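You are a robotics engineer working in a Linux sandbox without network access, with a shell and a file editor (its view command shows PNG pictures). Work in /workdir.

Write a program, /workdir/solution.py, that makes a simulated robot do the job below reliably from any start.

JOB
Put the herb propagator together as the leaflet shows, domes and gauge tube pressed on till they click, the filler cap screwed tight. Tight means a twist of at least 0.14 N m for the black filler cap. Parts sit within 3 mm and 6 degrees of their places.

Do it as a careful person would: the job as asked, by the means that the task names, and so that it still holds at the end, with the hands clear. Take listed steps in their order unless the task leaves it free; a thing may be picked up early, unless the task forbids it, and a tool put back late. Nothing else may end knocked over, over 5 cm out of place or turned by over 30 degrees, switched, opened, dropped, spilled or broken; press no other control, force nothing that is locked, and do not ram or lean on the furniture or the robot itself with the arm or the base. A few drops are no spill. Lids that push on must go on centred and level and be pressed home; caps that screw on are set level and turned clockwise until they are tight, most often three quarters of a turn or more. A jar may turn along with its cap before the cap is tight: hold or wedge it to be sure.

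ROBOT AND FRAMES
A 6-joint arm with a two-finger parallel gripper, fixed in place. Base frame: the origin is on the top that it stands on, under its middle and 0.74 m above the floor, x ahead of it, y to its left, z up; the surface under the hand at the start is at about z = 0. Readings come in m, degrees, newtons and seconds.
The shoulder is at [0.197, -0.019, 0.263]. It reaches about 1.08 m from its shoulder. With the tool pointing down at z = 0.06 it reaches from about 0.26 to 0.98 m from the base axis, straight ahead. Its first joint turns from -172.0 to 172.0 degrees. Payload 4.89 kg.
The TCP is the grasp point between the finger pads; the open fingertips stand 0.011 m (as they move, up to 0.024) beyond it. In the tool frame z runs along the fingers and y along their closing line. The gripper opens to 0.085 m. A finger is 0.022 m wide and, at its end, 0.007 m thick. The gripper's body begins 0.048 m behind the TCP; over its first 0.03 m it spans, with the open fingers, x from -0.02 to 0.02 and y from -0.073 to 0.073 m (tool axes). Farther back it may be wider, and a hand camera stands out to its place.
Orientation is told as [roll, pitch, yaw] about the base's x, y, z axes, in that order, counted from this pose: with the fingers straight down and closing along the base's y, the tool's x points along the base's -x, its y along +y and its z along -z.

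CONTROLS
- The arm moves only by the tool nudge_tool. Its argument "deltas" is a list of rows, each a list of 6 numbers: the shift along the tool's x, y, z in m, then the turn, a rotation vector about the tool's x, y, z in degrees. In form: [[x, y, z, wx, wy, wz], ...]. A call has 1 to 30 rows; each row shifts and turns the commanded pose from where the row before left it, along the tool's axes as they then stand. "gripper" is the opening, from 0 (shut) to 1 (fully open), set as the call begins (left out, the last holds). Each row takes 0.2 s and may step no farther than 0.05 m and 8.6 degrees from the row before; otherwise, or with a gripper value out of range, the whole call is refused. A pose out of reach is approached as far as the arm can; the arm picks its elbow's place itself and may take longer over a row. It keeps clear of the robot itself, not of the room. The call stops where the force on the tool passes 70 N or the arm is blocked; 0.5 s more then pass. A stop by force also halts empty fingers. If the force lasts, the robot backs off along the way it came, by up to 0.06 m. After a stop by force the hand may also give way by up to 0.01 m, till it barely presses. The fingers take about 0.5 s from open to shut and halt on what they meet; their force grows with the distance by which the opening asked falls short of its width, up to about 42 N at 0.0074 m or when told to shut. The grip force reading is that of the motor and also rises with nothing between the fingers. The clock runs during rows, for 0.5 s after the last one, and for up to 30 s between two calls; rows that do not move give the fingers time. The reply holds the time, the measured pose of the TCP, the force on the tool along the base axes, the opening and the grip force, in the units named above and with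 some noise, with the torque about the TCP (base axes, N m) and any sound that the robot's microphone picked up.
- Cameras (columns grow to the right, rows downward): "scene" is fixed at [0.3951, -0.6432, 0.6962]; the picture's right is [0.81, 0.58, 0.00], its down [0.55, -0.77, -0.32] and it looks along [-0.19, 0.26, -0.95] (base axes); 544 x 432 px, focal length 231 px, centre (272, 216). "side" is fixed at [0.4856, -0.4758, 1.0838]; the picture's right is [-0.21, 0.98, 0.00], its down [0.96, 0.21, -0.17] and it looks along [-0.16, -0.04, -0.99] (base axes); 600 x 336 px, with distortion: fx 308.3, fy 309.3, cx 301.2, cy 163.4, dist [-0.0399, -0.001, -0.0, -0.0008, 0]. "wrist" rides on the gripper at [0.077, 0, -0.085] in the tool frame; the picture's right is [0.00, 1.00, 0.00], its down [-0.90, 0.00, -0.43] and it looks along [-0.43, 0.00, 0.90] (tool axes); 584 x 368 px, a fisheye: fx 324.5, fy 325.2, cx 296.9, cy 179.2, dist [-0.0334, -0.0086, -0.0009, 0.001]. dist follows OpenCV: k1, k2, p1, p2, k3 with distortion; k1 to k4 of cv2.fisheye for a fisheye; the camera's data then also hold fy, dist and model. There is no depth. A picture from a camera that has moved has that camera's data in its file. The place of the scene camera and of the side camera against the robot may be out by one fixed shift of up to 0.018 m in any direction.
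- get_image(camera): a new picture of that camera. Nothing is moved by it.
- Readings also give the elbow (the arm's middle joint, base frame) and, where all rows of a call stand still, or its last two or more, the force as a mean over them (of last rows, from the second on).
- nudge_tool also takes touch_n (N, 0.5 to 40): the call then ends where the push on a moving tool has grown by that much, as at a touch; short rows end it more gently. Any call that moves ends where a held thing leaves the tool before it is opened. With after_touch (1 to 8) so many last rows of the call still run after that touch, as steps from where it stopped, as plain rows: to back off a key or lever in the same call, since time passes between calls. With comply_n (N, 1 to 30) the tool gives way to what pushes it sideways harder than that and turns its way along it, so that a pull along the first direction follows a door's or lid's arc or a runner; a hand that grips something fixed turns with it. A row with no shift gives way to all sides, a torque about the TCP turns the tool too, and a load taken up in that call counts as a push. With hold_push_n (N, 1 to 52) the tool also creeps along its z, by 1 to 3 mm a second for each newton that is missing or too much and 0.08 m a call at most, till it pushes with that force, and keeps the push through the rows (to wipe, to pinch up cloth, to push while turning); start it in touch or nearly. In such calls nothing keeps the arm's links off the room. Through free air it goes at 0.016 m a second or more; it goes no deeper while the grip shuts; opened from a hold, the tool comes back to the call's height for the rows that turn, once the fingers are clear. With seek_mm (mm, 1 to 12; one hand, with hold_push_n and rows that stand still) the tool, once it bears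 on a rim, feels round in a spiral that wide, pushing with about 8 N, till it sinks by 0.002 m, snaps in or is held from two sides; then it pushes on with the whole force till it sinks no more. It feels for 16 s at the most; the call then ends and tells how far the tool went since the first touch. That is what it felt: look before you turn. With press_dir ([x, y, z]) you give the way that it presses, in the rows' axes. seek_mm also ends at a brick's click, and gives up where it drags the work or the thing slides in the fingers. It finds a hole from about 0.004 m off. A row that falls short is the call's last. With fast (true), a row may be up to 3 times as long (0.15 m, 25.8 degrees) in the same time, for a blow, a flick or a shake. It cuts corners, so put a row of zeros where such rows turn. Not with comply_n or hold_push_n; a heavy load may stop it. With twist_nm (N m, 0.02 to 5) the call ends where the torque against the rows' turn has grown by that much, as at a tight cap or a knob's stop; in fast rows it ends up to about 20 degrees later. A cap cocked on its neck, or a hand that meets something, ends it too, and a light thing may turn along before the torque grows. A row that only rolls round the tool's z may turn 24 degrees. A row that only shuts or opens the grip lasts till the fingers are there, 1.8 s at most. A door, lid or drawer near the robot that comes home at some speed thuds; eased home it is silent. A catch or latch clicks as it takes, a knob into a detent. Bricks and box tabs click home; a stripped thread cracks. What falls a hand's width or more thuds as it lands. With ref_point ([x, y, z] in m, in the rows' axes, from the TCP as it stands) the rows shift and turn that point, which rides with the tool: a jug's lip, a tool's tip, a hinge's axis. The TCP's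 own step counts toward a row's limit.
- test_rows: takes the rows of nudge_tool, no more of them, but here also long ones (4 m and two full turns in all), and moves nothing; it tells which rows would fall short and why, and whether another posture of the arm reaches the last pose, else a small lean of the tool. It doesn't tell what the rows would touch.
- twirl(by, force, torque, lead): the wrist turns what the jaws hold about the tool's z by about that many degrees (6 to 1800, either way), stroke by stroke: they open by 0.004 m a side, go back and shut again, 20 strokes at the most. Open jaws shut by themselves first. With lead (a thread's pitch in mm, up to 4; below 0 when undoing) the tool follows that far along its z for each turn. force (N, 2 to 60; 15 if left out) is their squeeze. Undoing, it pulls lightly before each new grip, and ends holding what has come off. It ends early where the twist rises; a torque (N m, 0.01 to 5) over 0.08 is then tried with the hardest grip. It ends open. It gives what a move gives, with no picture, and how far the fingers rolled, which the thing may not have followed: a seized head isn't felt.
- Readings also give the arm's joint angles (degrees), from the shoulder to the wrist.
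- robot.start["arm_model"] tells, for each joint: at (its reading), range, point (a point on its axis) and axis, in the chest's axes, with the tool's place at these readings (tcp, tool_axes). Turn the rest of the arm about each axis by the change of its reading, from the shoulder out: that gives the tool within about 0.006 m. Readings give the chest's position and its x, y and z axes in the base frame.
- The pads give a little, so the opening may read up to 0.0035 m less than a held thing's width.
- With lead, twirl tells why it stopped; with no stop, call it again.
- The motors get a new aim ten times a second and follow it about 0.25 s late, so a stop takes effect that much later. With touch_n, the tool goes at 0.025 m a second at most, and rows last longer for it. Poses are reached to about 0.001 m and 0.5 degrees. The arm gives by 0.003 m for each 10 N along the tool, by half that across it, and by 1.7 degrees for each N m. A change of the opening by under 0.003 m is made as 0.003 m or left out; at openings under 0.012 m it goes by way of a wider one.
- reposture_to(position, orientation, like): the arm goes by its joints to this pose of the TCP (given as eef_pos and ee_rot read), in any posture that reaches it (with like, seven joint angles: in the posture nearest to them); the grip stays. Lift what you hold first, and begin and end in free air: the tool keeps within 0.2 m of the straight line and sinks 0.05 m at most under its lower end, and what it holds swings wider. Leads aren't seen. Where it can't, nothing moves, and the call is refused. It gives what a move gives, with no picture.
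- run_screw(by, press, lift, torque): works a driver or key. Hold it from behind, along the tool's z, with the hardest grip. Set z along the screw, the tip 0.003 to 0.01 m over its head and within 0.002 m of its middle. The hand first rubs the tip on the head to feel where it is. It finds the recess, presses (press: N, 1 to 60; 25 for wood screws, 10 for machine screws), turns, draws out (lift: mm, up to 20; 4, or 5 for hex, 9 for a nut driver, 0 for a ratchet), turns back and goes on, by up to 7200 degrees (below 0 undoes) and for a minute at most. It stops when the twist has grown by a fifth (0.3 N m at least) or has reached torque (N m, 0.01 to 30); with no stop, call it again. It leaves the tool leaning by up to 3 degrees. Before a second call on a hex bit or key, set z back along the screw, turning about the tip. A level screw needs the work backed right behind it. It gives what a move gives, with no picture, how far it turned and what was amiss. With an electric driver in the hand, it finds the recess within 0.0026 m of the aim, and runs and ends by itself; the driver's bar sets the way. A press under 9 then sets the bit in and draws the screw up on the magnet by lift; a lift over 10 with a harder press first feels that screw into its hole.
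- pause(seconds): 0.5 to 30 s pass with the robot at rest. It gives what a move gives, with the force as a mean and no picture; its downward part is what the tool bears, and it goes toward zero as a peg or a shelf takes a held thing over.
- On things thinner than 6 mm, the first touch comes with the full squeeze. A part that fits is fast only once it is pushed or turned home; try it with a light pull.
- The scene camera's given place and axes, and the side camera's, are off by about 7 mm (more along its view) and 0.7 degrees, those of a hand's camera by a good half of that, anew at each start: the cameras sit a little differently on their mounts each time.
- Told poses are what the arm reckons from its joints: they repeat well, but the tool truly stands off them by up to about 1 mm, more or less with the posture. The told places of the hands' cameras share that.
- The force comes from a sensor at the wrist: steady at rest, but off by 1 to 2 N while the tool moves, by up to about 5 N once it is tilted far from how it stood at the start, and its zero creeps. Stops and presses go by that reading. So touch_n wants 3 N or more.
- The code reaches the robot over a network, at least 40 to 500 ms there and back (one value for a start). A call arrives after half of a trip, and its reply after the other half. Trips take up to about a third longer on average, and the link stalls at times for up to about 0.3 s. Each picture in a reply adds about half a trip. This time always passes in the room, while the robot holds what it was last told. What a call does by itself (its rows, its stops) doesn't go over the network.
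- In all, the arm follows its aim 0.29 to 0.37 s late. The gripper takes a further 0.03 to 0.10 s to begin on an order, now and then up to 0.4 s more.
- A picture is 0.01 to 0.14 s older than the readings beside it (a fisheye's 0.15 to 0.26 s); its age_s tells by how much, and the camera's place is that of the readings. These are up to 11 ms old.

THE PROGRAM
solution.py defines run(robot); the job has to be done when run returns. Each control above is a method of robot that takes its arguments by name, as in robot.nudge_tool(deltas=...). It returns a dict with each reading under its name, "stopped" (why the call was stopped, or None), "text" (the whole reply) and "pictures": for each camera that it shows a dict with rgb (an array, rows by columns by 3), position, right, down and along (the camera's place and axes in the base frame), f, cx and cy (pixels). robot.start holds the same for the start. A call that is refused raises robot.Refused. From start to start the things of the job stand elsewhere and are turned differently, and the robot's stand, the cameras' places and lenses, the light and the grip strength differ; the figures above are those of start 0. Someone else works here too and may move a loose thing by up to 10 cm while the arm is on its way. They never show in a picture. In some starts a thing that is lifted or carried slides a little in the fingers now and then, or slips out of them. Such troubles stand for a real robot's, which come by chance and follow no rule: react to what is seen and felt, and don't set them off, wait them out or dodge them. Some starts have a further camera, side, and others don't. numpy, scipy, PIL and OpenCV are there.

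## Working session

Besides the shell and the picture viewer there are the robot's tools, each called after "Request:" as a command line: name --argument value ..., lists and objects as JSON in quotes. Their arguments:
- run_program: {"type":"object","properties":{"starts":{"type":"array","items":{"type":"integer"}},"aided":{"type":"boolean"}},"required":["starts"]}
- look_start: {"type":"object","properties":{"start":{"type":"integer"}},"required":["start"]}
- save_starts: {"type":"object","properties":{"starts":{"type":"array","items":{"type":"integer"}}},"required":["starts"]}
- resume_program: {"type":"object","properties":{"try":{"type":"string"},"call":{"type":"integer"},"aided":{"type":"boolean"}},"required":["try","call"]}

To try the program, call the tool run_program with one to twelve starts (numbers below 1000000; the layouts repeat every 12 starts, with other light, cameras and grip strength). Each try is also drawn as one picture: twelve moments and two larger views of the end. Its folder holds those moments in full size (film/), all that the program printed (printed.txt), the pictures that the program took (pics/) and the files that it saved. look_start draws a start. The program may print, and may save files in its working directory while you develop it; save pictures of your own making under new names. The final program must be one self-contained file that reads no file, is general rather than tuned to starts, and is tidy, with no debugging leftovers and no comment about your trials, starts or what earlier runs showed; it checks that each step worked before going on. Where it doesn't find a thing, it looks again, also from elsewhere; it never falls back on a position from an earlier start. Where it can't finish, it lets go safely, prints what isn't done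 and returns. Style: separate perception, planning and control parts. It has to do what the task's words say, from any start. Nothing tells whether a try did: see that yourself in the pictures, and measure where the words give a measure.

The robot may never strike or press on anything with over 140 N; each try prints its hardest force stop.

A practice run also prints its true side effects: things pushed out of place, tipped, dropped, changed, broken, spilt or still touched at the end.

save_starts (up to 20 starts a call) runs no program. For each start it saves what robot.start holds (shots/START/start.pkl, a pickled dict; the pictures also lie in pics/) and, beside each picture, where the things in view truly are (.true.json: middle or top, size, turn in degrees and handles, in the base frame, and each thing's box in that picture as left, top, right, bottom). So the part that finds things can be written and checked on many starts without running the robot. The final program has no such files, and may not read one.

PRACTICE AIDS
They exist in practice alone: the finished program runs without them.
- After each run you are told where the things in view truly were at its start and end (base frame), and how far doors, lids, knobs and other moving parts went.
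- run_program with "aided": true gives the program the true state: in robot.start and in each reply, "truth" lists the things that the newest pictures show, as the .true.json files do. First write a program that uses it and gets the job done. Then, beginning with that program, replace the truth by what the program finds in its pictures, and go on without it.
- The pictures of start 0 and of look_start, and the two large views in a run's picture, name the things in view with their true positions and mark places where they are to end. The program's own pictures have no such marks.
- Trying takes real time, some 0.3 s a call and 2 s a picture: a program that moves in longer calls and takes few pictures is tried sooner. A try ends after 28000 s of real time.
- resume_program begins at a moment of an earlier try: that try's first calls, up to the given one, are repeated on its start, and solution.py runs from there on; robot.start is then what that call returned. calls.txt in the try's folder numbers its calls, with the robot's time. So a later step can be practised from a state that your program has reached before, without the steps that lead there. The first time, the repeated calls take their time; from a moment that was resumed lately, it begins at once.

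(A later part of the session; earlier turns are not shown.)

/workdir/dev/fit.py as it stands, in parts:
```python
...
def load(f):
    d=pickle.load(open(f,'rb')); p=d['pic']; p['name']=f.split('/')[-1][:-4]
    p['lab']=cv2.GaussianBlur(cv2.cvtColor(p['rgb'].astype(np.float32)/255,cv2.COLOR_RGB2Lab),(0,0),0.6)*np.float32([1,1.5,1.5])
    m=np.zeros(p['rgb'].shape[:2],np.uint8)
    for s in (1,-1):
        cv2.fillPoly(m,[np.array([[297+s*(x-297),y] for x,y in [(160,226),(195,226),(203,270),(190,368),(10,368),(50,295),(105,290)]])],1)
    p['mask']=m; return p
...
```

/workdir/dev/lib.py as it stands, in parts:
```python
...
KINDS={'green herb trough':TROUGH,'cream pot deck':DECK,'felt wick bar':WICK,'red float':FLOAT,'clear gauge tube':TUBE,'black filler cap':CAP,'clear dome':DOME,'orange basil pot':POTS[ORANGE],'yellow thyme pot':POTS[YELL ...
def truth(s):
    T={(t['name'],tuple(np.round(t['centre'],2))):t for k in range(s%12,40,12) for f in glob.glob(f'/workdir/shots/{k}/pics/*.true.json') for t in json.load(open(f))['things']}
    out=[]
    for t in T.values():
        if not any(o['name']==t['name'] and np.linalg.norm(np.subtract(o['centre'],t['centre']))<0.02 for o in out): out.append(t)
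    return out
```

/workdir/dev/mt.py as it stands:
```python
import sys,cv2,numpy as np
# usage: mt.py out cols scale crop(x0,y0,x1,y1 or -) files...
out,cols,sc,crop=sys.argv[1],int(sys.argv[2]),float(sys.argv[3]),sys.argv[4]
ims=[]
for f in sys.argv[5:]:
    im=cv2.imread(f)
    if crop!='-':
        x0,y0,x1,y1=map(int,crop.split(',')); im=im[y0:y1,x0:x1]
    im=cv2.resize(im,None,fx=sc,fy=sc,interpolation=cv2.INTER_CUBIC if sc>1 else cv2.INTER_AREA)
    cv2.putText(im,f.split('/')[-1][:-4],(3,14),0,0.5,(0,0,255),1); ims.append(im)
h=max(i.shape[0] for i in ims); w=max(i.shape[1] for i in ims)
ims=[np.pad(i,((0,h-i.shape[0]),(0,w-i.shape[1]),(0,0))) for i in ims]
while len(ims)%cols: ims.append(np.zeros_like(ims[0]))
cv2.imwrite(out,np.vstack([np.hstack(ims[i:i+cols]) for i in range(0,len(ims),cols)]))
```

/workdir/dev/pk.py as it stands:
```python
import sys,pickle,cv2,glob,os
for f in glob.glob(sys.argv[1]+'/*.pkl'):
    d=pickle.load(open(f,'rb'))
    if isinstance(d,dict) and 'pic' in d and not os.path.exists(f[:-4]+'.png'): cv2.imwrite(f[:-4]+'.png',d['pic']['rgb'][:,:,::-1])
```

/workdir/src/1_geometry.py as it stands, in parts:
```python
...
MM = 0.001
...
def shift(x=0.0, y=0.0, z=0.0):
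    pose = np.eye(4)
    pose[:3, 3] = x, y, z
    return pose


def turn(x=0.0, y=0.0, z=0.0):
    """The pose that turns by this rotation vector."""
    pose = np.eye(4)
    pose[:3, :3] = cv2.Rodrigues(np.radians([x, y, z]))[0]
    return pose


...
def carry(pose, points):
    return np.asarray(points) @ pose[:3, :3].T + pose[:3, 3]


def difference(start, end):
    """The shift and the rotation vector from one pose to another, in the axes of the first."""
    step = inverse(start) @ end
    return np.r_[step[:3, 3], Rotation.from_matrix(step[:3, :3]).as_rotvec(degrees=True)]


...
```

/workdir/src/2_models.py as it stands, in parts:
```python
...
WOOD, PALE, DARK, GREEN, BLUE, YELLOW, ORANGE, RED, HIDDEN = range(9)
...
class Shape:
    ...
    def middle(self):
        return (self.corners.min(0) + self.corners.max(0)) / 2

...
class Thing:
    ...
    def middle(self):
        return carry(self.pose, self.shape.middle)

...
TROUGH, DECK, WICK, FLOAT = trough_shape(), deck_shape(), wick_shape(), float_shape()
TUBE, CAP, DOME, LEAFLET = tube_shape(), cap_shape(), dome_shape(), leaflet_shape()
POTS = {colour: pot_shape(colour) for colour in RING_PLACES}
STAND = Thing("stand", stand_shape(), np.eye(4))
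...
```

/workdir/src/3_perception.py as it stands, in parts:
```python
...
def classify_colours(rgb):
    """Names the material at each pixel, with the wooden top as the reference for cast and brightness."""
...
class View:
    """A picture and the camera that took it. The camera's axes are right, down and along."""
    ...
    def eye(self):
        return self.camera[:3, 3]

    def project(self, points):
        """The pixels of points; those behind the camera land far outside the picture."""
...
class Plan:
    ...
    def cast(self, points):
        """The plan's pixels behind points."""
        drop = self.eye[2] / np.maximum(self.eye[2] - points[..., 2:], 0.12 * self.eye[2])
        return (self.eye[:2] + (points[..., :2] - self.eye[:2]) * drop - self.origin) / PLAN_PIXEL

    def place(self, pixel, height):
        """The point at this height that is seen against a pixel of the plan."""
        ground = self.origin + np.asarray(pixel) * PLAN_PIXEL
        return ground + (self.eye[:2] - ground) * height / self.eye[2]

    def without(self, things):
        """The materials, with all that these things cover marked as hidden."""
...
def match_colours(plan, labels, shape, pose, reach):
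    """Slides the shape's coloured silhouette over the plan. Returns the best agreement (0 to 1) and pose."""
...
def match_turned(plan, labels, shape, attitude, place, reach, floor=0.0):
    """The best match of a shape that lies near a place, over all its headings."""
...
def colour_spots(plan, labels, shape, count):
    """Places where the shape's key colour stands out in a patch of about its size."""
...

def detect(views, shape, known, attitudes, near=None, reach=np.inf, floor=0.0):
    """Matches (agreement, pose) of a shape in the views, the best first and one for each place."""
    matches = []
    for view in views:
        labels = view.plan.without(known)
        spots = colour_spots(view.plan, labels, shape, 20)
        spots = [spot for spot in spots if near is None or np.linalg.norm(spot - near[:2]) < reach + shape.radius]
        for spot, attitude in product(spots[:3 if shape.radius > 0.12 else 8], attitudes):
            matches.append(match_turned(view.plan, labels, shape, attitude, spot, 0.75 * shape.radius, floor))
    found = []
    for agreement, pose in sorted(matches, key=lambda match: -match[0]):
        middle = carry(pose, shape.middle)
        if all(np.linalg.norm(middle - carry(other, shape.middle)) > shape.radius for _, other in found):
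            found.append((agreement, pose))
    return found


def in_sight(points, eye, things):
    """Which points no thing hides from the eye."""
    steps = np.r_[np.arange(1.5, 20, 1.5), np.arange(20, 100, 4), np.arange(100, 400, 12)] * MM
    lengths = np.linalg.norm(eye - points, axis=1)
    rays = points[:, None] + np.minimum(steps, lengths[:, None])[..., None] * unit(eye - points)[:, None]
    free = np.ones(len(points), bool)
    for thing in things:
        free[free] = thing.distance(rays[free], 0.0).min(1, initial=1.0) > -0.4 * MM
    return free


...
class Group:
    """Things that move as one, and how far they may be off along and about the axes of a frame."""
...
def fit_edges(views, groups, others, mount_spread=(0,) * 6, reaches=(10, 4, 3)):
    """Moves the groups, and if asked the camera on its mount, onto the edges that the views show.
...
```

```bash
cd /workdir; cat >> dev/lib.py <<'E'
LEAF={0:(-.065,-.505,92),1:(.52,-.563,-180),2:(-.211,.619,91),3:(-.064,-.47,90),4:(.515,-.437,175),6:(.52,-.564,-180),7:(-.048,-.51,96),8:(-.082,-.678,132),9:(-.064,-.52,90),10:(-.025,-.465,89),11:(-.06,-.471,92)}
def LV(f,mount=np.eye(4)):
    d=pickle.load(open(f,'rb')); return View(d['pic'],mount,d['width'])
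def miss(thing,s):
    if thing.pose is None: return None
    if thing.shape is LEAFLET:
        if s%12 not in LEAF: return 0
        return 1000*np.linalg.norm(carry(thing.pose,(-.094,0,0))[:2]-LEAF[s%12][:2])
    return 1000*min(np.linalg.norm(thing.middle[:2]-t['centre'][:2]) for t in truth(s) if KINDS.get(t['name']) is thing.shape)
E
python3 dev/pk.py runs/012_start5; python3 dev/pk.py runs/012_start2; python3 dev/mt.py dev/a.png 4 0.85 - runs/012_start5/[sc][0-3].png runs/012_start2/[sc][0-3].png
```

```text
(no output)
```

View /workdir/dev/a.png

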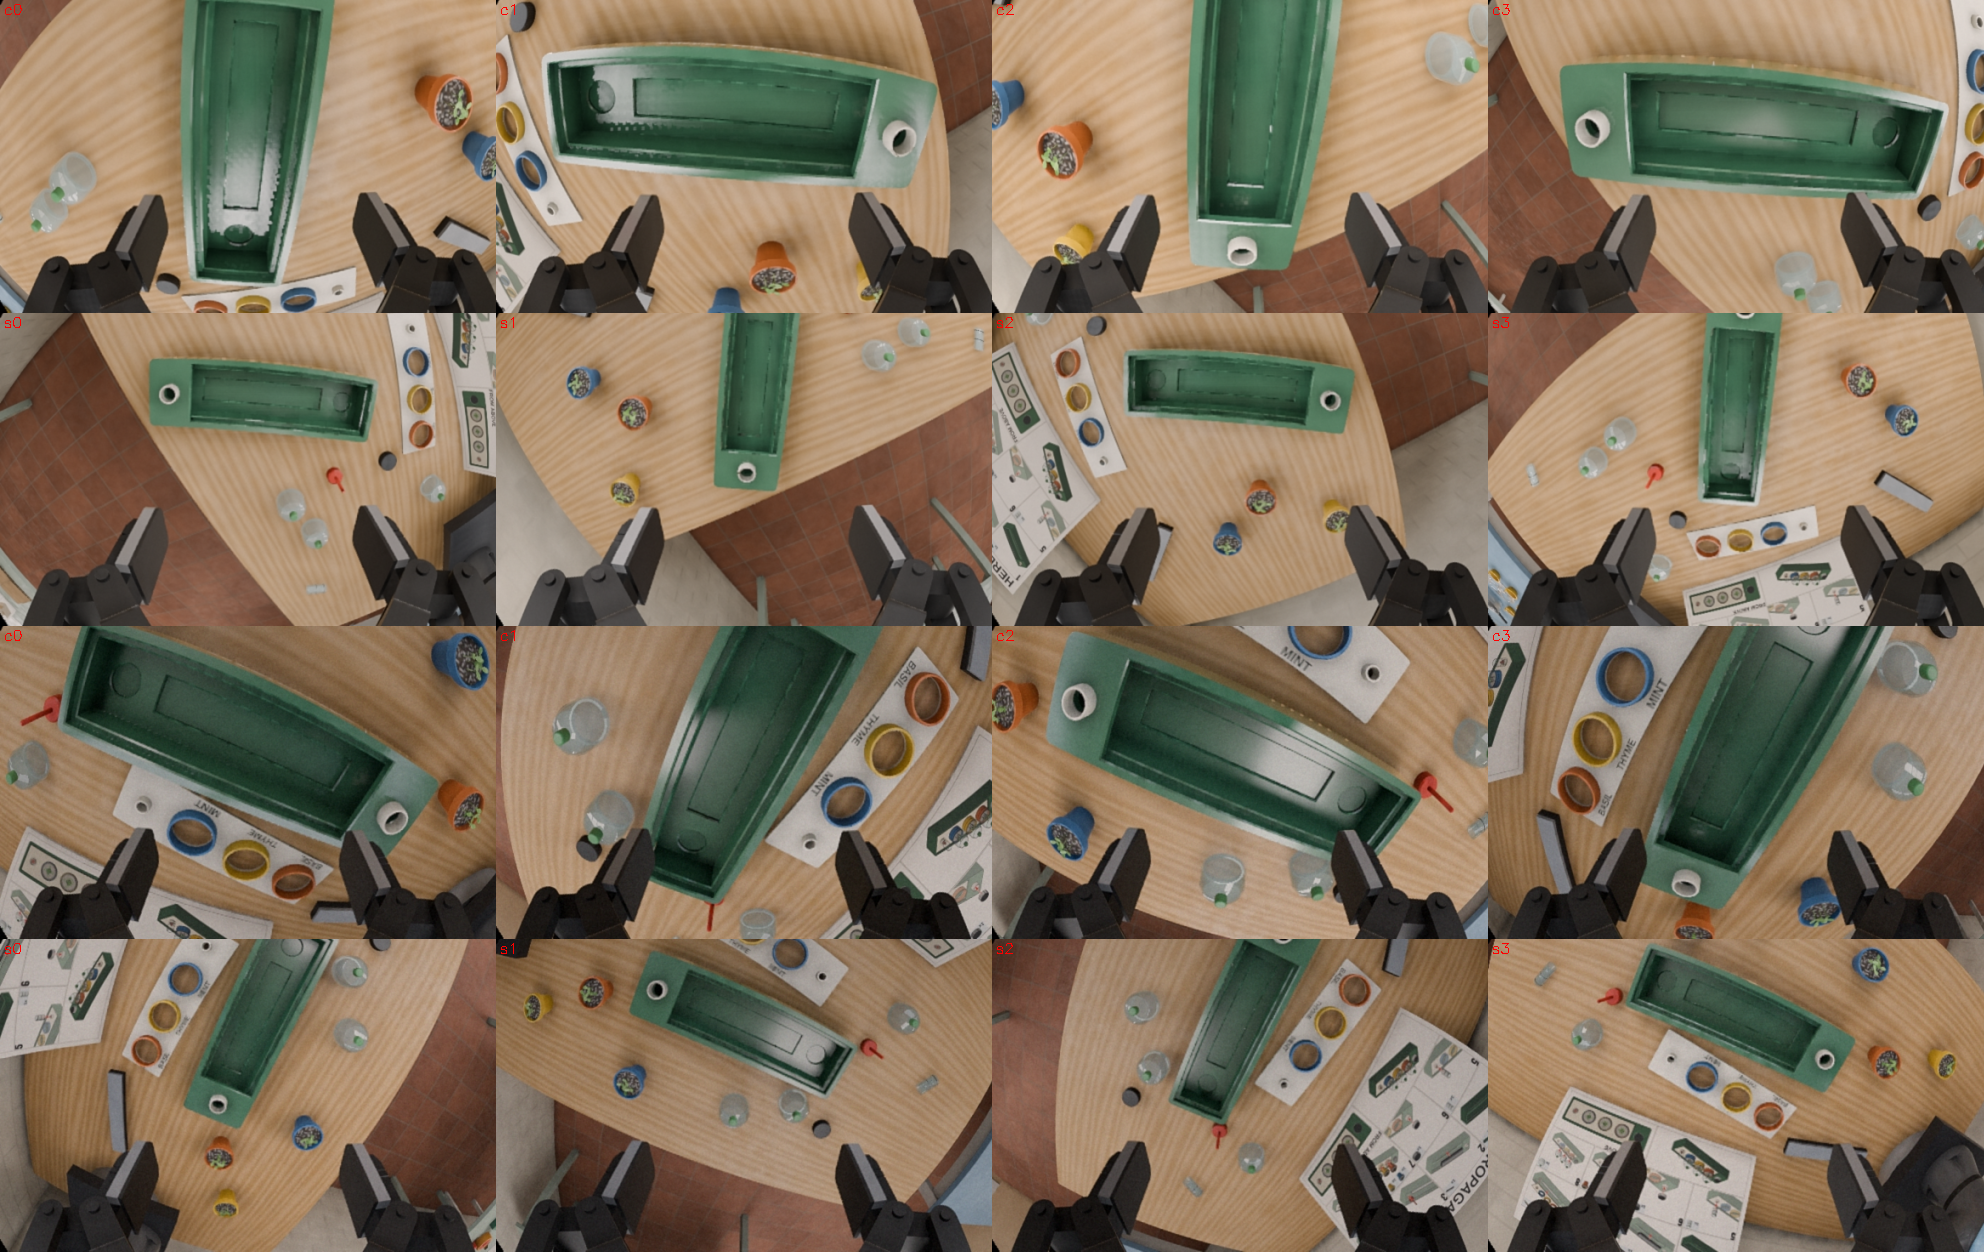

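```bash
cd /workdir; python3 - <<'E'
p='src/3_perception.py'; s=open(p).read()
a=s.index('def detect('); b=s.index('def in_sight(')
s=s[:a]+'''def colour_agreement(sights, shape, pose):
    """How well the plans bear out a shape at a pose (0 to 1), the near and clear ones counting most."""
    points, scores, weights = carry(pose, shape.surface), [0.0], [1e-3]
    for plan, labels in sights:
        pixels = np.float32(plan.cast(points))[None]
        shown = np.mean(cv2.remap(labels, pixels, None, cv2.INTER_NEAREST, borderValue=HIDDEN) != HIDDEN)
        if shown > 0.2:
            scores.append(match_colours(plan, labels, shape, pose, 0.006 + 0.03 * shape.radius)[0])
            weights.append(shown ** 2 / np.sum((plan.eye - points.mean(0)) ** 2))
    return np.average(scores, weights=weights)


def detect(views, shape, known, attitudes, near=None, reach=np.inf, floor=0.0):
    """Matches (agreement, pose) of a shape in the views, the best first and one for each place."""
    sights, matches = [(view.plan, view.plan.without(known)) for view in views], []
    for plan, labels in sights:
        spots = colour_spots(plan, labels, shape, 20)
        spots = [spot for spot in spots if near is None or np.linalg.norm(spot - near[:2]) < reach + shape.radius]
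        for spot, attitude in product(spots[:3 if shape.radius > 0.12 else 8], attitudes):
            score, pose = match_turned(plan, labels, shape, attitude, spot, 0.75 * shape.radius, floor)
            if score > 0.15:
                matches.append((colour_agreement(sights, shape, pose), pose))
    found = []
    for agreement, pose in sorted(matches, key=lambda match: -match[0]):
        middle = carry(pose, shape.middle)
        if all(np.linalg.norm(middle - carry(other, shape.middle)) > shape.radius for _, other in found):
            found.append((agreement, pose))
    return found


'''+s[b:]
open(p,'w').write(s)
E
cat > dev/t.py <<'E'
exec(open('dev/lib.py').read())
ORDER=[('tr',TROUGH),('lf',LEAFLET),('dk',DECK),('wk',WICK),('po',POTS[ORANGE]),('py',POTS[YELLOW]),('pb',POTS[BLUE]),('fl',FLOAT),('d',DOME),('d',DOME),('d',DOME),('cap',CAP),('tu',TUBE)]
for s in map(int,sys.argv[1:]):
    vs=[LV(f'runs/012_start{s}/s{k}.pkl') for k in range(4)]; known=[STAND]; out=f'{s:2d}'; t=time.time()
    for n,sh in ORDER:
        f=detect(vs,sh,known,[turn(y=90) if sh is TUBE else np.eye(4)])
        if not f: out+=f' {n} none'; continue
        th=Thing(n,sh,f[0][1]); known.append(th)
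        out+=f' {n} %02d/%02d(%d)'%(100*f[0][0],100*f[1][0] if len(f)>1 else 0,miss(th,s))
    print(out,'%.0fs'%(time.time()-t))
E
python3 dev/t.py 0 1 2 3 4 5 & python3 dev/t.py 6 19 8 9 10 11 > /tmp/b; wait; cat /tmp/b
```

```text
 0 tr 91/18(3) lf 44/23(110) dk 26/24(667) wk 74/40(4) po 78/40(4) py 70/00(3) pb 79/00(2) fl 53/31(9) d 95/93(1) d 93/74(1) d 74/31(2) cap 76/47(4) tu 92/71(3) 13s
 1 tr 87/15(10) lf 42/29(7) dk 53/19(10) wk 58/46(8) po 64/23(9) py 72/00(4) pb 74/00(7) fl 89/15(9) d 83/83(7) d 83/80(8) d 80/29(6) cap 77/51(8) tu 85/60(7) 13s
 2 tr 79/15(4) lf 39/33(236) dk 60/26(0) wk 68/33(5) po 82/38(3) py 77/27(4) pb 80/00(4) fl 87/35(4) d 94/91(3) d 91/91(3) d 91/35(4) cap 61/44(3) tu 81/57(7) 16s
 3 tr 80/27(5) lf 43/17(181) dk 56/22(8) wk 81/41(6) po 73/39(2) py 70/26(3) pb 73/00(3) fl 63/00(3) d 91/90(7) d 90/90(2) d 90/24(6) cap 74/42(4) tu 68/60(6) 13s
 4 tr 87/15(5) lf 48/16(78) dk 27/23(5) wk 70/29(8) po 67/26(4) py 61/15(2) pb 74/00(1) fl 90/00(3) d 94/89(5) d 89/78(9) d 78/26(13) cap 74/30(6) tu 87/50(8) 12s
 5 tr 87/25(0) lf 48/28(0) dk 62/23(0) wk 61/59(7) po 85/23(5) py 73/00(2) pb 78/00(1) fl 88/00(2) d 96/94(4) d 94/85(4) d 85/27(2) cap 75/46(4) tu 93/60(5) 13s
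 6 tr 85/00(8) lf 43/21(186) dk 52/20(6) wk 49/38(4) po 69/25(14) py 67/00(6) pb 70/00(3) fl 81/00(12) d 87/83(8) d 83/81(9) d 81/31(13) cap 70/19(8) tu 80/55(5) 14s
19 tr 82/13(12) lf 44/37(128) dk 42/24(9) wk 80/35(5) po 69/40(7) py 73/28(8) pb 69/00(6) fl 78/00(8) d 89/82(6) d 82/63(6) d 63/44(7) cap 77/46(8) tu 83/63(4) 14s
 8 tr 86/16(6) lf 45/16(9) dk 54/23(4) wk 72/41(6) po 84/27(3) py 76/00(1) pb 74/00(4) fl 90/26(1) d 95/93(2) d 93/92(1) d 92/30(2) cap 78/48(1) tu 90/56(2) 15s
 9 tr 84/20(3) lf 45/34(140) dk 52/25(5) wk 81/36(6) po 83/42(5) py 84/30(4) pb 72/32(6) fl 91/32(4) d 96/95(4) d 95/49(3) d 49/40(4) cap 76/44(4) tu 89/50(5) 16s
10 tr 82/17(5) lf 44/25(107) dk 23/21(412) wk 75/34(7) po 77/22(4) py 71/00(4) pb 73/00(4) fl 66/00(3) d 83/79(10) d 79/32(10) d 32/31(470) cap 75/37(4) tu 78/64(6) 12s
11 tr 83/00(11) lf 37/28(189) dk 45/23(8) wk 78/47(10) po 78/40(10) py 41/00(13) pb 70/26(9) fl 86/00(4) d 82/80(10) d 80/77(9) d 77/33(12) cap 71/49(10) tu 86/56(8) 14s
```

```bash
cd /workdir; cat > dev/t2.py <<'E'
exec(open('dev/lib.py').read())
u,w=np.meshgrid(np.arange(-240,240)*MM,np.arange(-330,30)*MM)
acc=np.zeros(u.shape+(9,)); rg=np.zeros(u.shape+(3,))
for s in [0,1,2,3,4,6,19,8,9,10,11]:
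    x,y,h=LEAF[s%12]
    c=min((shift(x,y)@turn(z=h+k)@shift(.094) for k in (90,-90)),key=lambda p:np.linalg.norm(p[:2,3]-[t for t in truth(s) if 'trough' in t['name']][0]['centre'][:2]))
    vs=[LV(f'runs/012_start{s}/s{k}.pkl') for k in range(4)]
    lf=Thing('l',LEAFLET,c); r=fit_edges(vs,[Group([lf],c,(.006,.006,0,0,0,1))],[]); print(s,r[lf],difference(c,lf.pose)[[0,1,5]])
    P=carry(lf.pose@turn(y=60),np.stack([w,u,0*u],-1))
    for v in vs:
        lab=np.where(v.blind,HIDDEN,classify_colours(v.picture['rgb'])).astype(np.uint8); px=v.project(P).astype(np.float32)
        L=cv2.remap(lab,px,None,cv2.INTER_NEAREST,borderValue=HIDDEN); acc+=np.eye(9)[L]; rg+=cv2.remap(v.picture['rgb'],px,None,cv2.INTER_LINEAR)*(L!=HIDDEN)[...,None]
n=acc[...,:8].sum(-1)+1e-6
g=lambda a: cv2.cvtColor(np.uint8(255*a/n),cv2.COLOR_GRAY2BGR)
cv2.imwrite('dev/a.png',np.vstack([np.hstack([np.uint8(rg/n[...,None])[:,:,::-1],g(acc[...,PALE])]),np.hstack([g(acc[...,GREEN]),g(acc[...,DARK])])]))
E
python3 dev/t2.py
```

```text
0 (317, np.float64(0.6340694006309149)) [-0.0022  0.0054 -0.2368]
1 (244, np.float64(0.7418032786885246)) [ 0.0037  0.0046 -0.4383]
2 (292, np.float64(0.6541095890410958)) [ 0.0006  0.0064 -0.656 ]
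3 (172, np.float64(0.8372093023255814)) [-0.004   0.0077 -0.3307]
4 (275, np.float64(0.52)) [-0.0031 -0.0041  0.1372]
6 (173, np.float64(0.42196531791907516)) [ 0.0107 -0.0006  0.2574]
19 (332, np.float64(0.5692771084337349)) [ 0.0061  0.0085 -0.1112]
8 (249, np.float64(0.9196787148594378)) [-0.0015 -0.0032 -0.4447]
9 (316, np.float64(0.5126582278481012)) [0.0034 0.0022 0.6781]
10 (207, np.float64(0.6956521739130435)) [ 0.0042 -0.0009 -0.3765]
11 (236, np.float64(0.6483050847457628)) [ 0.0095 -0.0044 -0.0358]
```

View /workdir/dev/a.png

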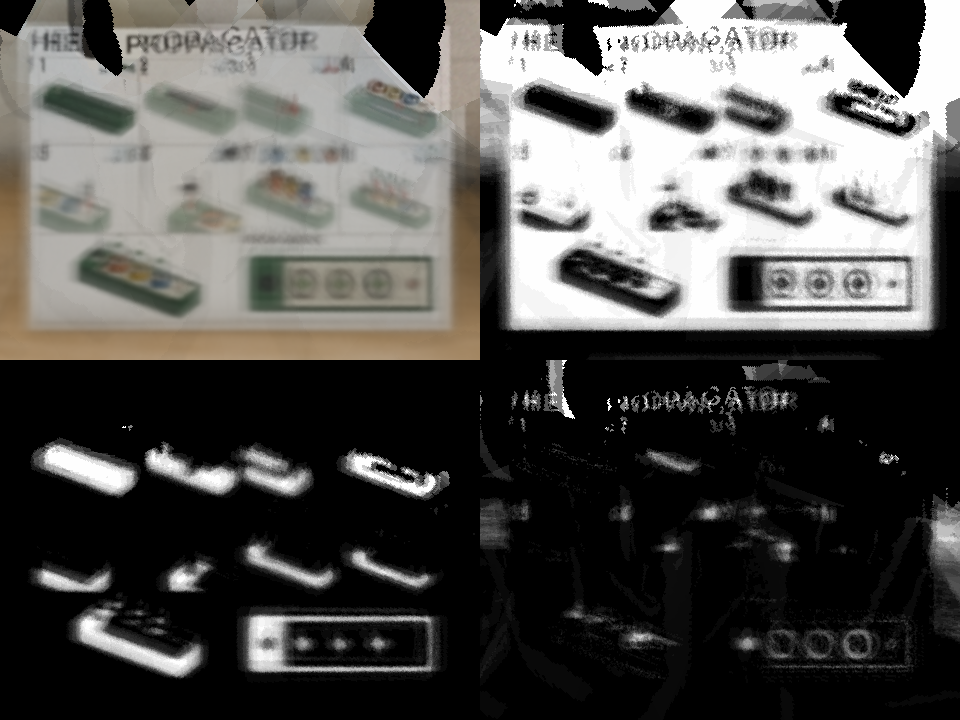

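```bash
cd /workdir && ls . src dev runs && wc -l src/*.py dev/*.py && cat src/1_geometry.py src/2_models.py
```

```text
.:
dev
pics
runs
shots
solution.py
src
start0

dev:
V7.pkl
V7b.pkl
a.png
b.png
base.py
build.sh
c.png
cam.py
cls.py
col.py
debug.py
f1.py
f2.py
f3.py
fake.py
fit.py
leaf.py
lib.py
m_scene.png
m_side.png
m_wrist.png
mech.py
mont.py
mt.py
pk.py
r.py
surv.py
t.py
t2.py
tab.py
tri.py

runs:
002_start11
003_start0
004_start7
005_start7
007_start7
008_start7
009_start7
010_start7
011_start7
012_start0
012_start1
012_start10
012_start11
012_start19
012_start2
012_start3
012_start4
012_start5
012_start6
012_start8
012_start9

src:
1_geometry.py
2_models.py
3_perception.py
4_planning.py
5_control.py
  170 src/1_geometry.py
  172 src/2_models.py
  362 src/3_perception.py
  188 src/4_planning.py
   34 src/5_control.py
   82 dev/base.py
   20 dev/cam.py
   33 dev/cls.py
   42 dev/col.py
    7 dev/debug.py
   12 dev/f1.py
   29 dev/f2.py
   20 dev/f3.py
   15 dev/fake.py
   91 dev/fit.py
   11 dev/leaf.py
   30 dev/lib.py
   58 dev/mech.py
   13 dev/mont.py
   14 dev/mt.py
    4 dev/pk.py
   19 dev/r.py
   20 dev/surv.py
   10 dev/t.py
   15 dev/t2.py
   11 dev/tab.py
   18 dev/tri.py
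 1500 total
"""Assembles the herb propagator in the order of its leaflet.

The wick bar and the float go into the trough, the deck goes over them, then follow the gauge tube, the
filler cap, the three pots and their domes. Every part is found with the hand camera, measured again in
the fingers, set in by touch and checked in a picture before the next one is fetched.

Lengths are in metres and angles in degrees; a pose is a 4 x 4 matrix in the base frame.
"""
from dataclasses import dataclass, field
from functools import cached_property, lru_cache
from itertools import product

import cv2
import numpy as np
from scipy.spatial.transform import Rotation

MM = 0.001


class Trouble(Exception):
    """A step did not go as planned."""


# ======================================================================================================
# Geometry
# ======================================================================================================

def shift(x=0.0, y=0.0, z=0.0):
    pose = np.eye(4)
    pose[:3, 3] = x, y, z
    return pose


def turn(x=0.0, y=0.0, z=0.0):
    """The pose that turns by this rotation vector."""
    pose = np.eye(4)
    pose[:3, :3] = cv2.Rodrigues(np.radians([x, y, z]))[0]
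    return pose


def inverse(pose):
    return np.linalg.inv(pose)


def carry(pose, points):
    return np.asarray(points) @ pose[:3, :3].T + pose[:3, 3]


def difference(start, end):
    """The shift and the rotation vector from one pose to another, in the axes of the first."""
    step = inverse(start) @ end
    return np.r_[step[:3, 3], Rotation.from_matrix(step[:3, :3]).as_rotvec(degrees=True)]


def displacement(step):
    return shift(*step[:3]) @ turn(*step[3:])


def separation(start, end):
    """The distance and the angle between two poses."""
    step = difference(start, end)
    return np.linalg.norm(step[:3]), np.linalg.norm(step[3:])


def heading(vector):
    return np.degrees(np.arctan2(vector[1], vector[0]))


def lean(pose):
    """The angle between a pose's z axis and the vertical."""
    return np.degrees(np.arccos(np.clip(pose[2, 2], -1, 1)))


def unit(vectors):
    return vectors / np.maximum(np.linalg.norm(vectors, axis=-1, keepdims=True), 1e-12)


def segment(start, end, spacing):
    """Evenly spread points along a line, and its direction at each."""
    start, end = np.asarray(start, float), np.asarray(end, float)
    count = max(1, int(np.linalg.norm(end - start) / spacing))
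    share = (np.arange(count)[:, None] + 0.5) / count
    return start + share * (end - start), np.tile(unit(end - start), (count, 1))


class Block:
    """A box between two corners, given in millimetres."""

    def __init__(self, low, high, frame=np.eye(4)):
        self.half = (np.array(high) - low) * MM / 2
        self.frame = frame @ shift(*(np.array(high) + low) * MM / 2)
        self.corners = carry(self.frame, np.array(list(product((-1, 1), repeat=3))) * self.half)
        ticks = [np.linspace(-h, h, 2 + int(h / 0.012)) for h in self.half]
        self.surface = carry(self.frame, np.array(list(product(*ticks))))

    def distance(self, points):
        excess = np.abs((points - self.frame[:3, 3]) @ self.frame[:3, :3]) - self.half
        return np.linalg.norm(np.maximum(excess, 0), axis=-1) + np.minimum(excess.max(-1), 0)

    def outline(self, eye):
        """The edges of the top face, and those against the background unless the top faces the eye."""
        eye = carry(inverse(self.frame), eye)
        for along, first, second in ((0, 1, 2), (1, 0, 2), (2, 0, 1)):
            for one, two in product((-1, 1), repeat=2):
                seen = one * eye[first] > self.half[first], two * eye[second] > self.half[second]
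                if eye[2] > self.half[2]:
                    wanted = second == 2 and two == 1
                else:
                    wanted = seen[0] != seen[1]
                if wanted:
                    middle, reach = np.zeros(3), np.zeros(3)
                    middle[[first, second]] = one * self.half[first], two * self.half[second]
                    reach[along] = 0.85 * self.half[along]
                    spacing = min(0.007, reach[along] / 5)
                    yield segment(*carry(self.frame, [middle - reach, middle + reach]), spacing)


class Lathe:
    """A solid turned about a vertical axis at x, from a counter-clockwise section (r, z) in millimetres."""

    def __init__(self, section, x=0.0):
        self.section = np.array(section) * MM
        self.centre = np.array([x * MM, 0, 0])
        self.sides = np.roll(self.section, -1, 0) - self.section
        self.normals = unit(self.sides[:, ::-1] * (1, -1))
        self.corners = np.concatenate([self.circle(r, z, 16)[0] for r, z in self.section if r])
        self.surface = np.concatenate([self.circle(r, z, 8)[0] for r, z in self.section if r])

    def circle(self, radius, height, count):
        angles = np.arange(count) * 2 * np.pi / count
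        outward = np.stack([np.cos(angles), np.sin(angles), np.zeros(count)], 1)
        return self.centre + outward * radius + (0, 0, height), outward

    def distance(self, points):
        flat = np.stack([np.hypot(points[..., 0] - self.centre[0], points[..., 1]), points[..., 2]], -1)
        offset = flat[..., None, :] - self.section
        share = np.clip((offset * self.sides).sum(-1) / (self.sides ** 2).sum(-1), 0, 1)
        gaps = np.linalg.norm(offset - share[..., None] * self.sides, axis=-1)
        on_axis = (self.section[:, 0] == 0) & (self.sides[:, 0] == 0)
        spans = (offset[..., 1] >= 0) != (offset[..., 1] >= self.sides[:, 1])
        crossed = spans & ((offset * self.normals).sum(-1) * self.normals[:, 0] < 0)
        return gaps[..., ~on_axis].min(-1) * np.where(crossed.sum(-1) % 2, -1, 1)

    def outline(self, eye):
        """The arcs and lines along which the surface turns away from the eye."""
        for index, (radius, height) in enumerate(self.section):
            if radius:
                points, outward = self.circle(radius, height, int(np.clip(radius / 0.0006, 16, 44)))
                sight = unit(eye - points)
                flat = np.stack([(sight * outward).sum(1), sight[:, 2]], 1)
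                before, after = flat @ self.normals[index - 1], flat @ self.normals[index]
                wanted = (before * after < 0) & (np.minimum(abs(before), abs(after)) > 0.03)
                yield points[wanted], np.cross((0, 0, 1), outward[wanted])
            (across, up), (out, rise) = self.normals[index], self.sides[index]
            sight = eye - self.centre
            if radius and across > 0.1 and abs(rise) > 4 * MM:
                cosine = (radius - up / across * (sight[2] - height)) / np.hypot(*sight[:2])
                for sign in (-1, 1) if abs(cosine) < 0.92 else ():
                    angle = np.arctan2(sight[1], sight[0]) + sign * np.arccos(cosine)
                    way = np.array([np.cos(angle), np.sin(angle), 0])
                    foot = self.centre + radius * way + (0, 0, height)
                    yield segment(foot, foot + out * way + (0, 0, rise), 3.5 * MM)


def disc(radius, low, high, x=0.0):
    return Lathe([(0, low), (radius, low), (radius, high), (0, high)], x)


def ring(inner, outer, low, high, x=0.0):
    return Lathe([(inner, low), (outer, low), (outer, high), (inner, high)], x)


# ======================================================================================================
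# Models of the kit and of the robot
# ======================================================================================================

WOOD, PALE, DARK, GREEN, BLUE, YELLOW, ORANGE, RED, HIDDEN = range(9)
TOOL_DOWN = turn(y=180)


@dataclass(eq=False)
class Shape:
    """What is known of one kind of thing, in its own frame: z up, the origin under its middle."""
    solids: list                                    # what the hand can meet and the eye cannot see through
    paint: list = ()                                # (convex solid, its colours), the key colour first
    edges: list = ()                                # solids whose outline shows sharply
    bands: list = ()                                # (radius, height) of dark lines round the axis
    spin: int = 1                                   # in how many ways it looks alike about z; 0 if round
    rests: list = field(default_factory=list)       # other turns in which it can lie still

    @cached_property
    def corners(self):
        return np.concatenate([solid.corners for solid in self.solids])

    @cached_property
    def middle(self):
        return (self.corners.min(0) + self.corners.max(0)) / 2

    @cached_property
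    def radius(self):
        return np.linalg.norm(self.corners - self.middle, axis=1).max()

    @cached_property
    def surface(self):
        return np.concatenate([solid.surface for solid in self.solids])

    @cached_property
    def likenesses(self):
        """The turns about z that leave it unchanged."""
        count = self.spin or 24
        return [turn(z=360 * index / count) for index in range(count)]

    def resting(self, attitude, x, y, floor=0.0):
        """Its pose when it lies in this attitude with its middle over (x, y)."""
        middle = carry(attitude, self.middle)
        return shift(x - middle[0], y - middle[1], floor - carry(attitude, self.corners)[:, 2].min()) @ attitude


@dataclass(eq=False)
class Thing:
    name: str
    shape: Shape
    pose: np.ndarray = None

    @property
    def middle(self):
        return carry(self.pose, self.shape.middle)

    def distance(self, points, within=0.06):
        """The signed distance of points from it; only a lower bound where they are further than within."""
        gaps = np.linalg.norm(points - self.middle, axis=-1) - self.shape.radius
        near = gaps < within
        if near.any():
            local = carry(inverse(self.pose), points[near])
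            gaps[near] = np.min([solid.distance(local) for solid in self.shape.solids], 0)
        return gaps


RING_PLACES = {ORANGE: -100.5, YELLOW: -28.5, BLUE: 43.5}
COLLAR_PLACE, NECK_PLACE = 106.5, -140.0


def trough_shape():
    body, neck = Block((-175, -52.5, 0), (175, 52.5, 56.6)), ring(10.8, 14, 56.6, 70.2, NECK_PLACE)
    walls = [Block((-175, -52.5, 0), (175, 52.5, 5)), Block((-175, -52.5, 0), (-110, 52.5, 56.6)),
             Block((166, -52.5, 0), (175, 52.5, 56.6)), Block((159, -52.5, 0), (175, 52.5, 50)),
             Block((-175, 43, 0), (175, 52.5, 56.6)), Block((-175, 36.5, 0), (175, 52.5, 50)),
             Block((-175, -52.5, 0), (175, -43, 56.6)), Block((-175, -52.5, 0), (175, -36.5, 50))]
    return Shape(walls + [neck], [(body, (GREEN,)), (neck, ())], [body, neck])


def deck_shape():
    plate, collar = Block((-137, -42.5, 0), (137, 42.5, 5.6)), ring(6, 8.8, 5.6, 16, COLLAR_PLACE)
    rings = {colour: ring(24.1, 27.6, 5.6, 19, x) for colour, x in RING_PLACES.items()}
    paint = [(plate, (PALE,))] + [(solid, (colour,)) for colour, solid in rings.items()]
    paint += [(disc(23, 19, 19.1, x), ()) for x in RING_PLACES.values()]
    return Shape([plate, collar, *rings.values()], paint, [plate, *rings.values()])


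def wick_shape():
    bar = Block((-95, -17, 0), (95, 17, 18.5))
    felt = Block((-94.5, -16.7, 18), (94.5, 16.7, 18.5))
    return Shape([bar], [(felt, (PALE,)), (bar, (DARK,))], [felt], spin=2)


def float_shape():
    body, stem = disc(14.8, 0, 15), disc(3, 15, 67.5)
    return Shape([body, stem], [(body, (RED,)), (stem, (RED, ORANGE))], [body, stem], spin=0, rests=[turn(y=103)])


def tube_shape():
    body = Lathe([(0, 0), (12.3, 0), (12.3, 45), (8.5, 50), (0, 50)])
    return Shape([body], [(body, (PALE, DARK))], [body], [(12.4, 22.5), (12.4, 42.5)], spin=0, rests=[turn(y=90)])


def cap_shape():
    body = disc(17.8, 0, 16)
    return Shape([body], [(body, (DARK,))], [body], spin=0, rests=[turn(y=90)])


def pot_shape(colour):
    cone = Lathe([(0, 0), (17.5, 0), (23.7, 40.4), (0, 40.4)])
    band, soil = ring(25.4, 28, 40.4, 52.4), disc(25.4, 40.4, 45)
    paint = [(cone, (colour,)), (band, (colour,)), (disc(23, 52.4, 52.5), (DARK, PALE, GREEN))]
    return Shape([cone, band, soil, disc(13, 45, 66)], paint, [cone, band], spin=0, rests=[turn(y=75.4)])


def dome_shape():
    body = Lathe([(0, 0), (25, 0), (27.5, 5), (26, 32), (22, 44), (12, 50), (0, 51)])
    knob = disc(7, 51, 62)
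    return Shape([body, knob], [(body, (PALE,)), (knob, (GREEN,))], [body, knob], spin=0, rests=[turn(y=93)])


def leaflet_shape():
    """The easel, with its origin under the middle of the sheet's foot and x toward the reader."""
    sheet = Block((-305, -210, -3), (0, 210, 0), turn(y=60))
    back = [Block((-195, -210, 0), (-75, 210, 130)), Block((-195, -210, 0), (-130, 210, 230))]
    return Shape([sheet] + back, [(sheet, (PALE, GREEN, DARK))], [sheet])


def stand_shape():
    plate, pedestal = Block((-128, -218, 68), (153, 133, 102)), disc(115, 0, 70)
    column = Lathe([(0, 100), (80, 100), (65, 160), (65, 340), (0, 340)], 60)
    pole = Block((-112, -197, 100), (-52, -137, 1000))
    return Shape([plate, pedestal, column, pole])


TROUGH, DECK, WICK, FLOAT = trough_shape(), deck_shape(), wick_shape(), float_shape()
TUBE, CAP, DOME, LEAFLET = tube_shape(), cap_shape(), dome_shape(), leaflet_shape()
POTS = {colour: pot_shape(colour) for colour in RING_PLACES}
STAND = Thing("stand", stand_shape(), np.eye(4))

FULL_OPENING = 0.085
CAMERA_IN_TOOL = shift(0.077, 0, -0.085) @ turn(y=-25.5) @ turn(z=90)


def fingertip(opening):
    """How far the fingertips stand beyond the TCP."""
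    return np.sqrt(0.0575 ** 2 - (opening / 2 - 0.0057) ** 2) - 0.033


@lru_cache(maxsize=None)
def hand_balls(opening):
    """Balls (x, y, z, radius) that fill the gripper, in the tool frame."""
    half, tip = opening / 2, fingertip(opening)
    swing = np.arcsin(0.037 / 0.0575) - np.arcsin((half - 0.0057) / 0.0575) - np.radians(11)
    knuckle, heel = (half + 0.0075, tip - 0.0445), (half + 0.0255, tip - 0.051)
    driver = (0.0306 + 0.032 * np.cos(swing), -0.0835 + 0.032 * np.sin(swing))
    links = [((half + 0.004, tip - 0.004), (half + 0.004, tip - 0.034), 0.007, 0.004),
             ((half + 0.001, tip - 0.001), (half + 0.007, tip - 0.001), 0.010, 0.001),
             ((half + 0.008, tip - 0.014), (half + 0.010, tip - 0.036), 0.006, 0.005),
             (knuckle, heel, 0.007, 0.007), (heel, driver, 0.007, 0.008), (knuckle, (0.0132, -0.0775), 0.013, 0.007)]
    balls = []
    for start, end, breadth, radius in links:
        for y, z in np.linspace(start, end, 2 + int(np.hypot(*np.subtract(end, start)) / 0.009)):
            balls += [(x, side * y, z, radius) for x in (-breadth, 0, breadth) for side in (-1, 1)]
    return np.array(balls)


WRIST_BALLS = np.array([(0, 0, -0.103, 0.042), (0, 0, -0.14, 0.045), (0, 0, -0.185, 0.048),
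                        (0.085, 0, -0.092, 0.024), (0.055, 0, -0.105, 0.015)]
                       + [(-0.04, y, z, 0.02) for y in (-0.01, 0.01) for z in (-0.072, -0.105)])
```

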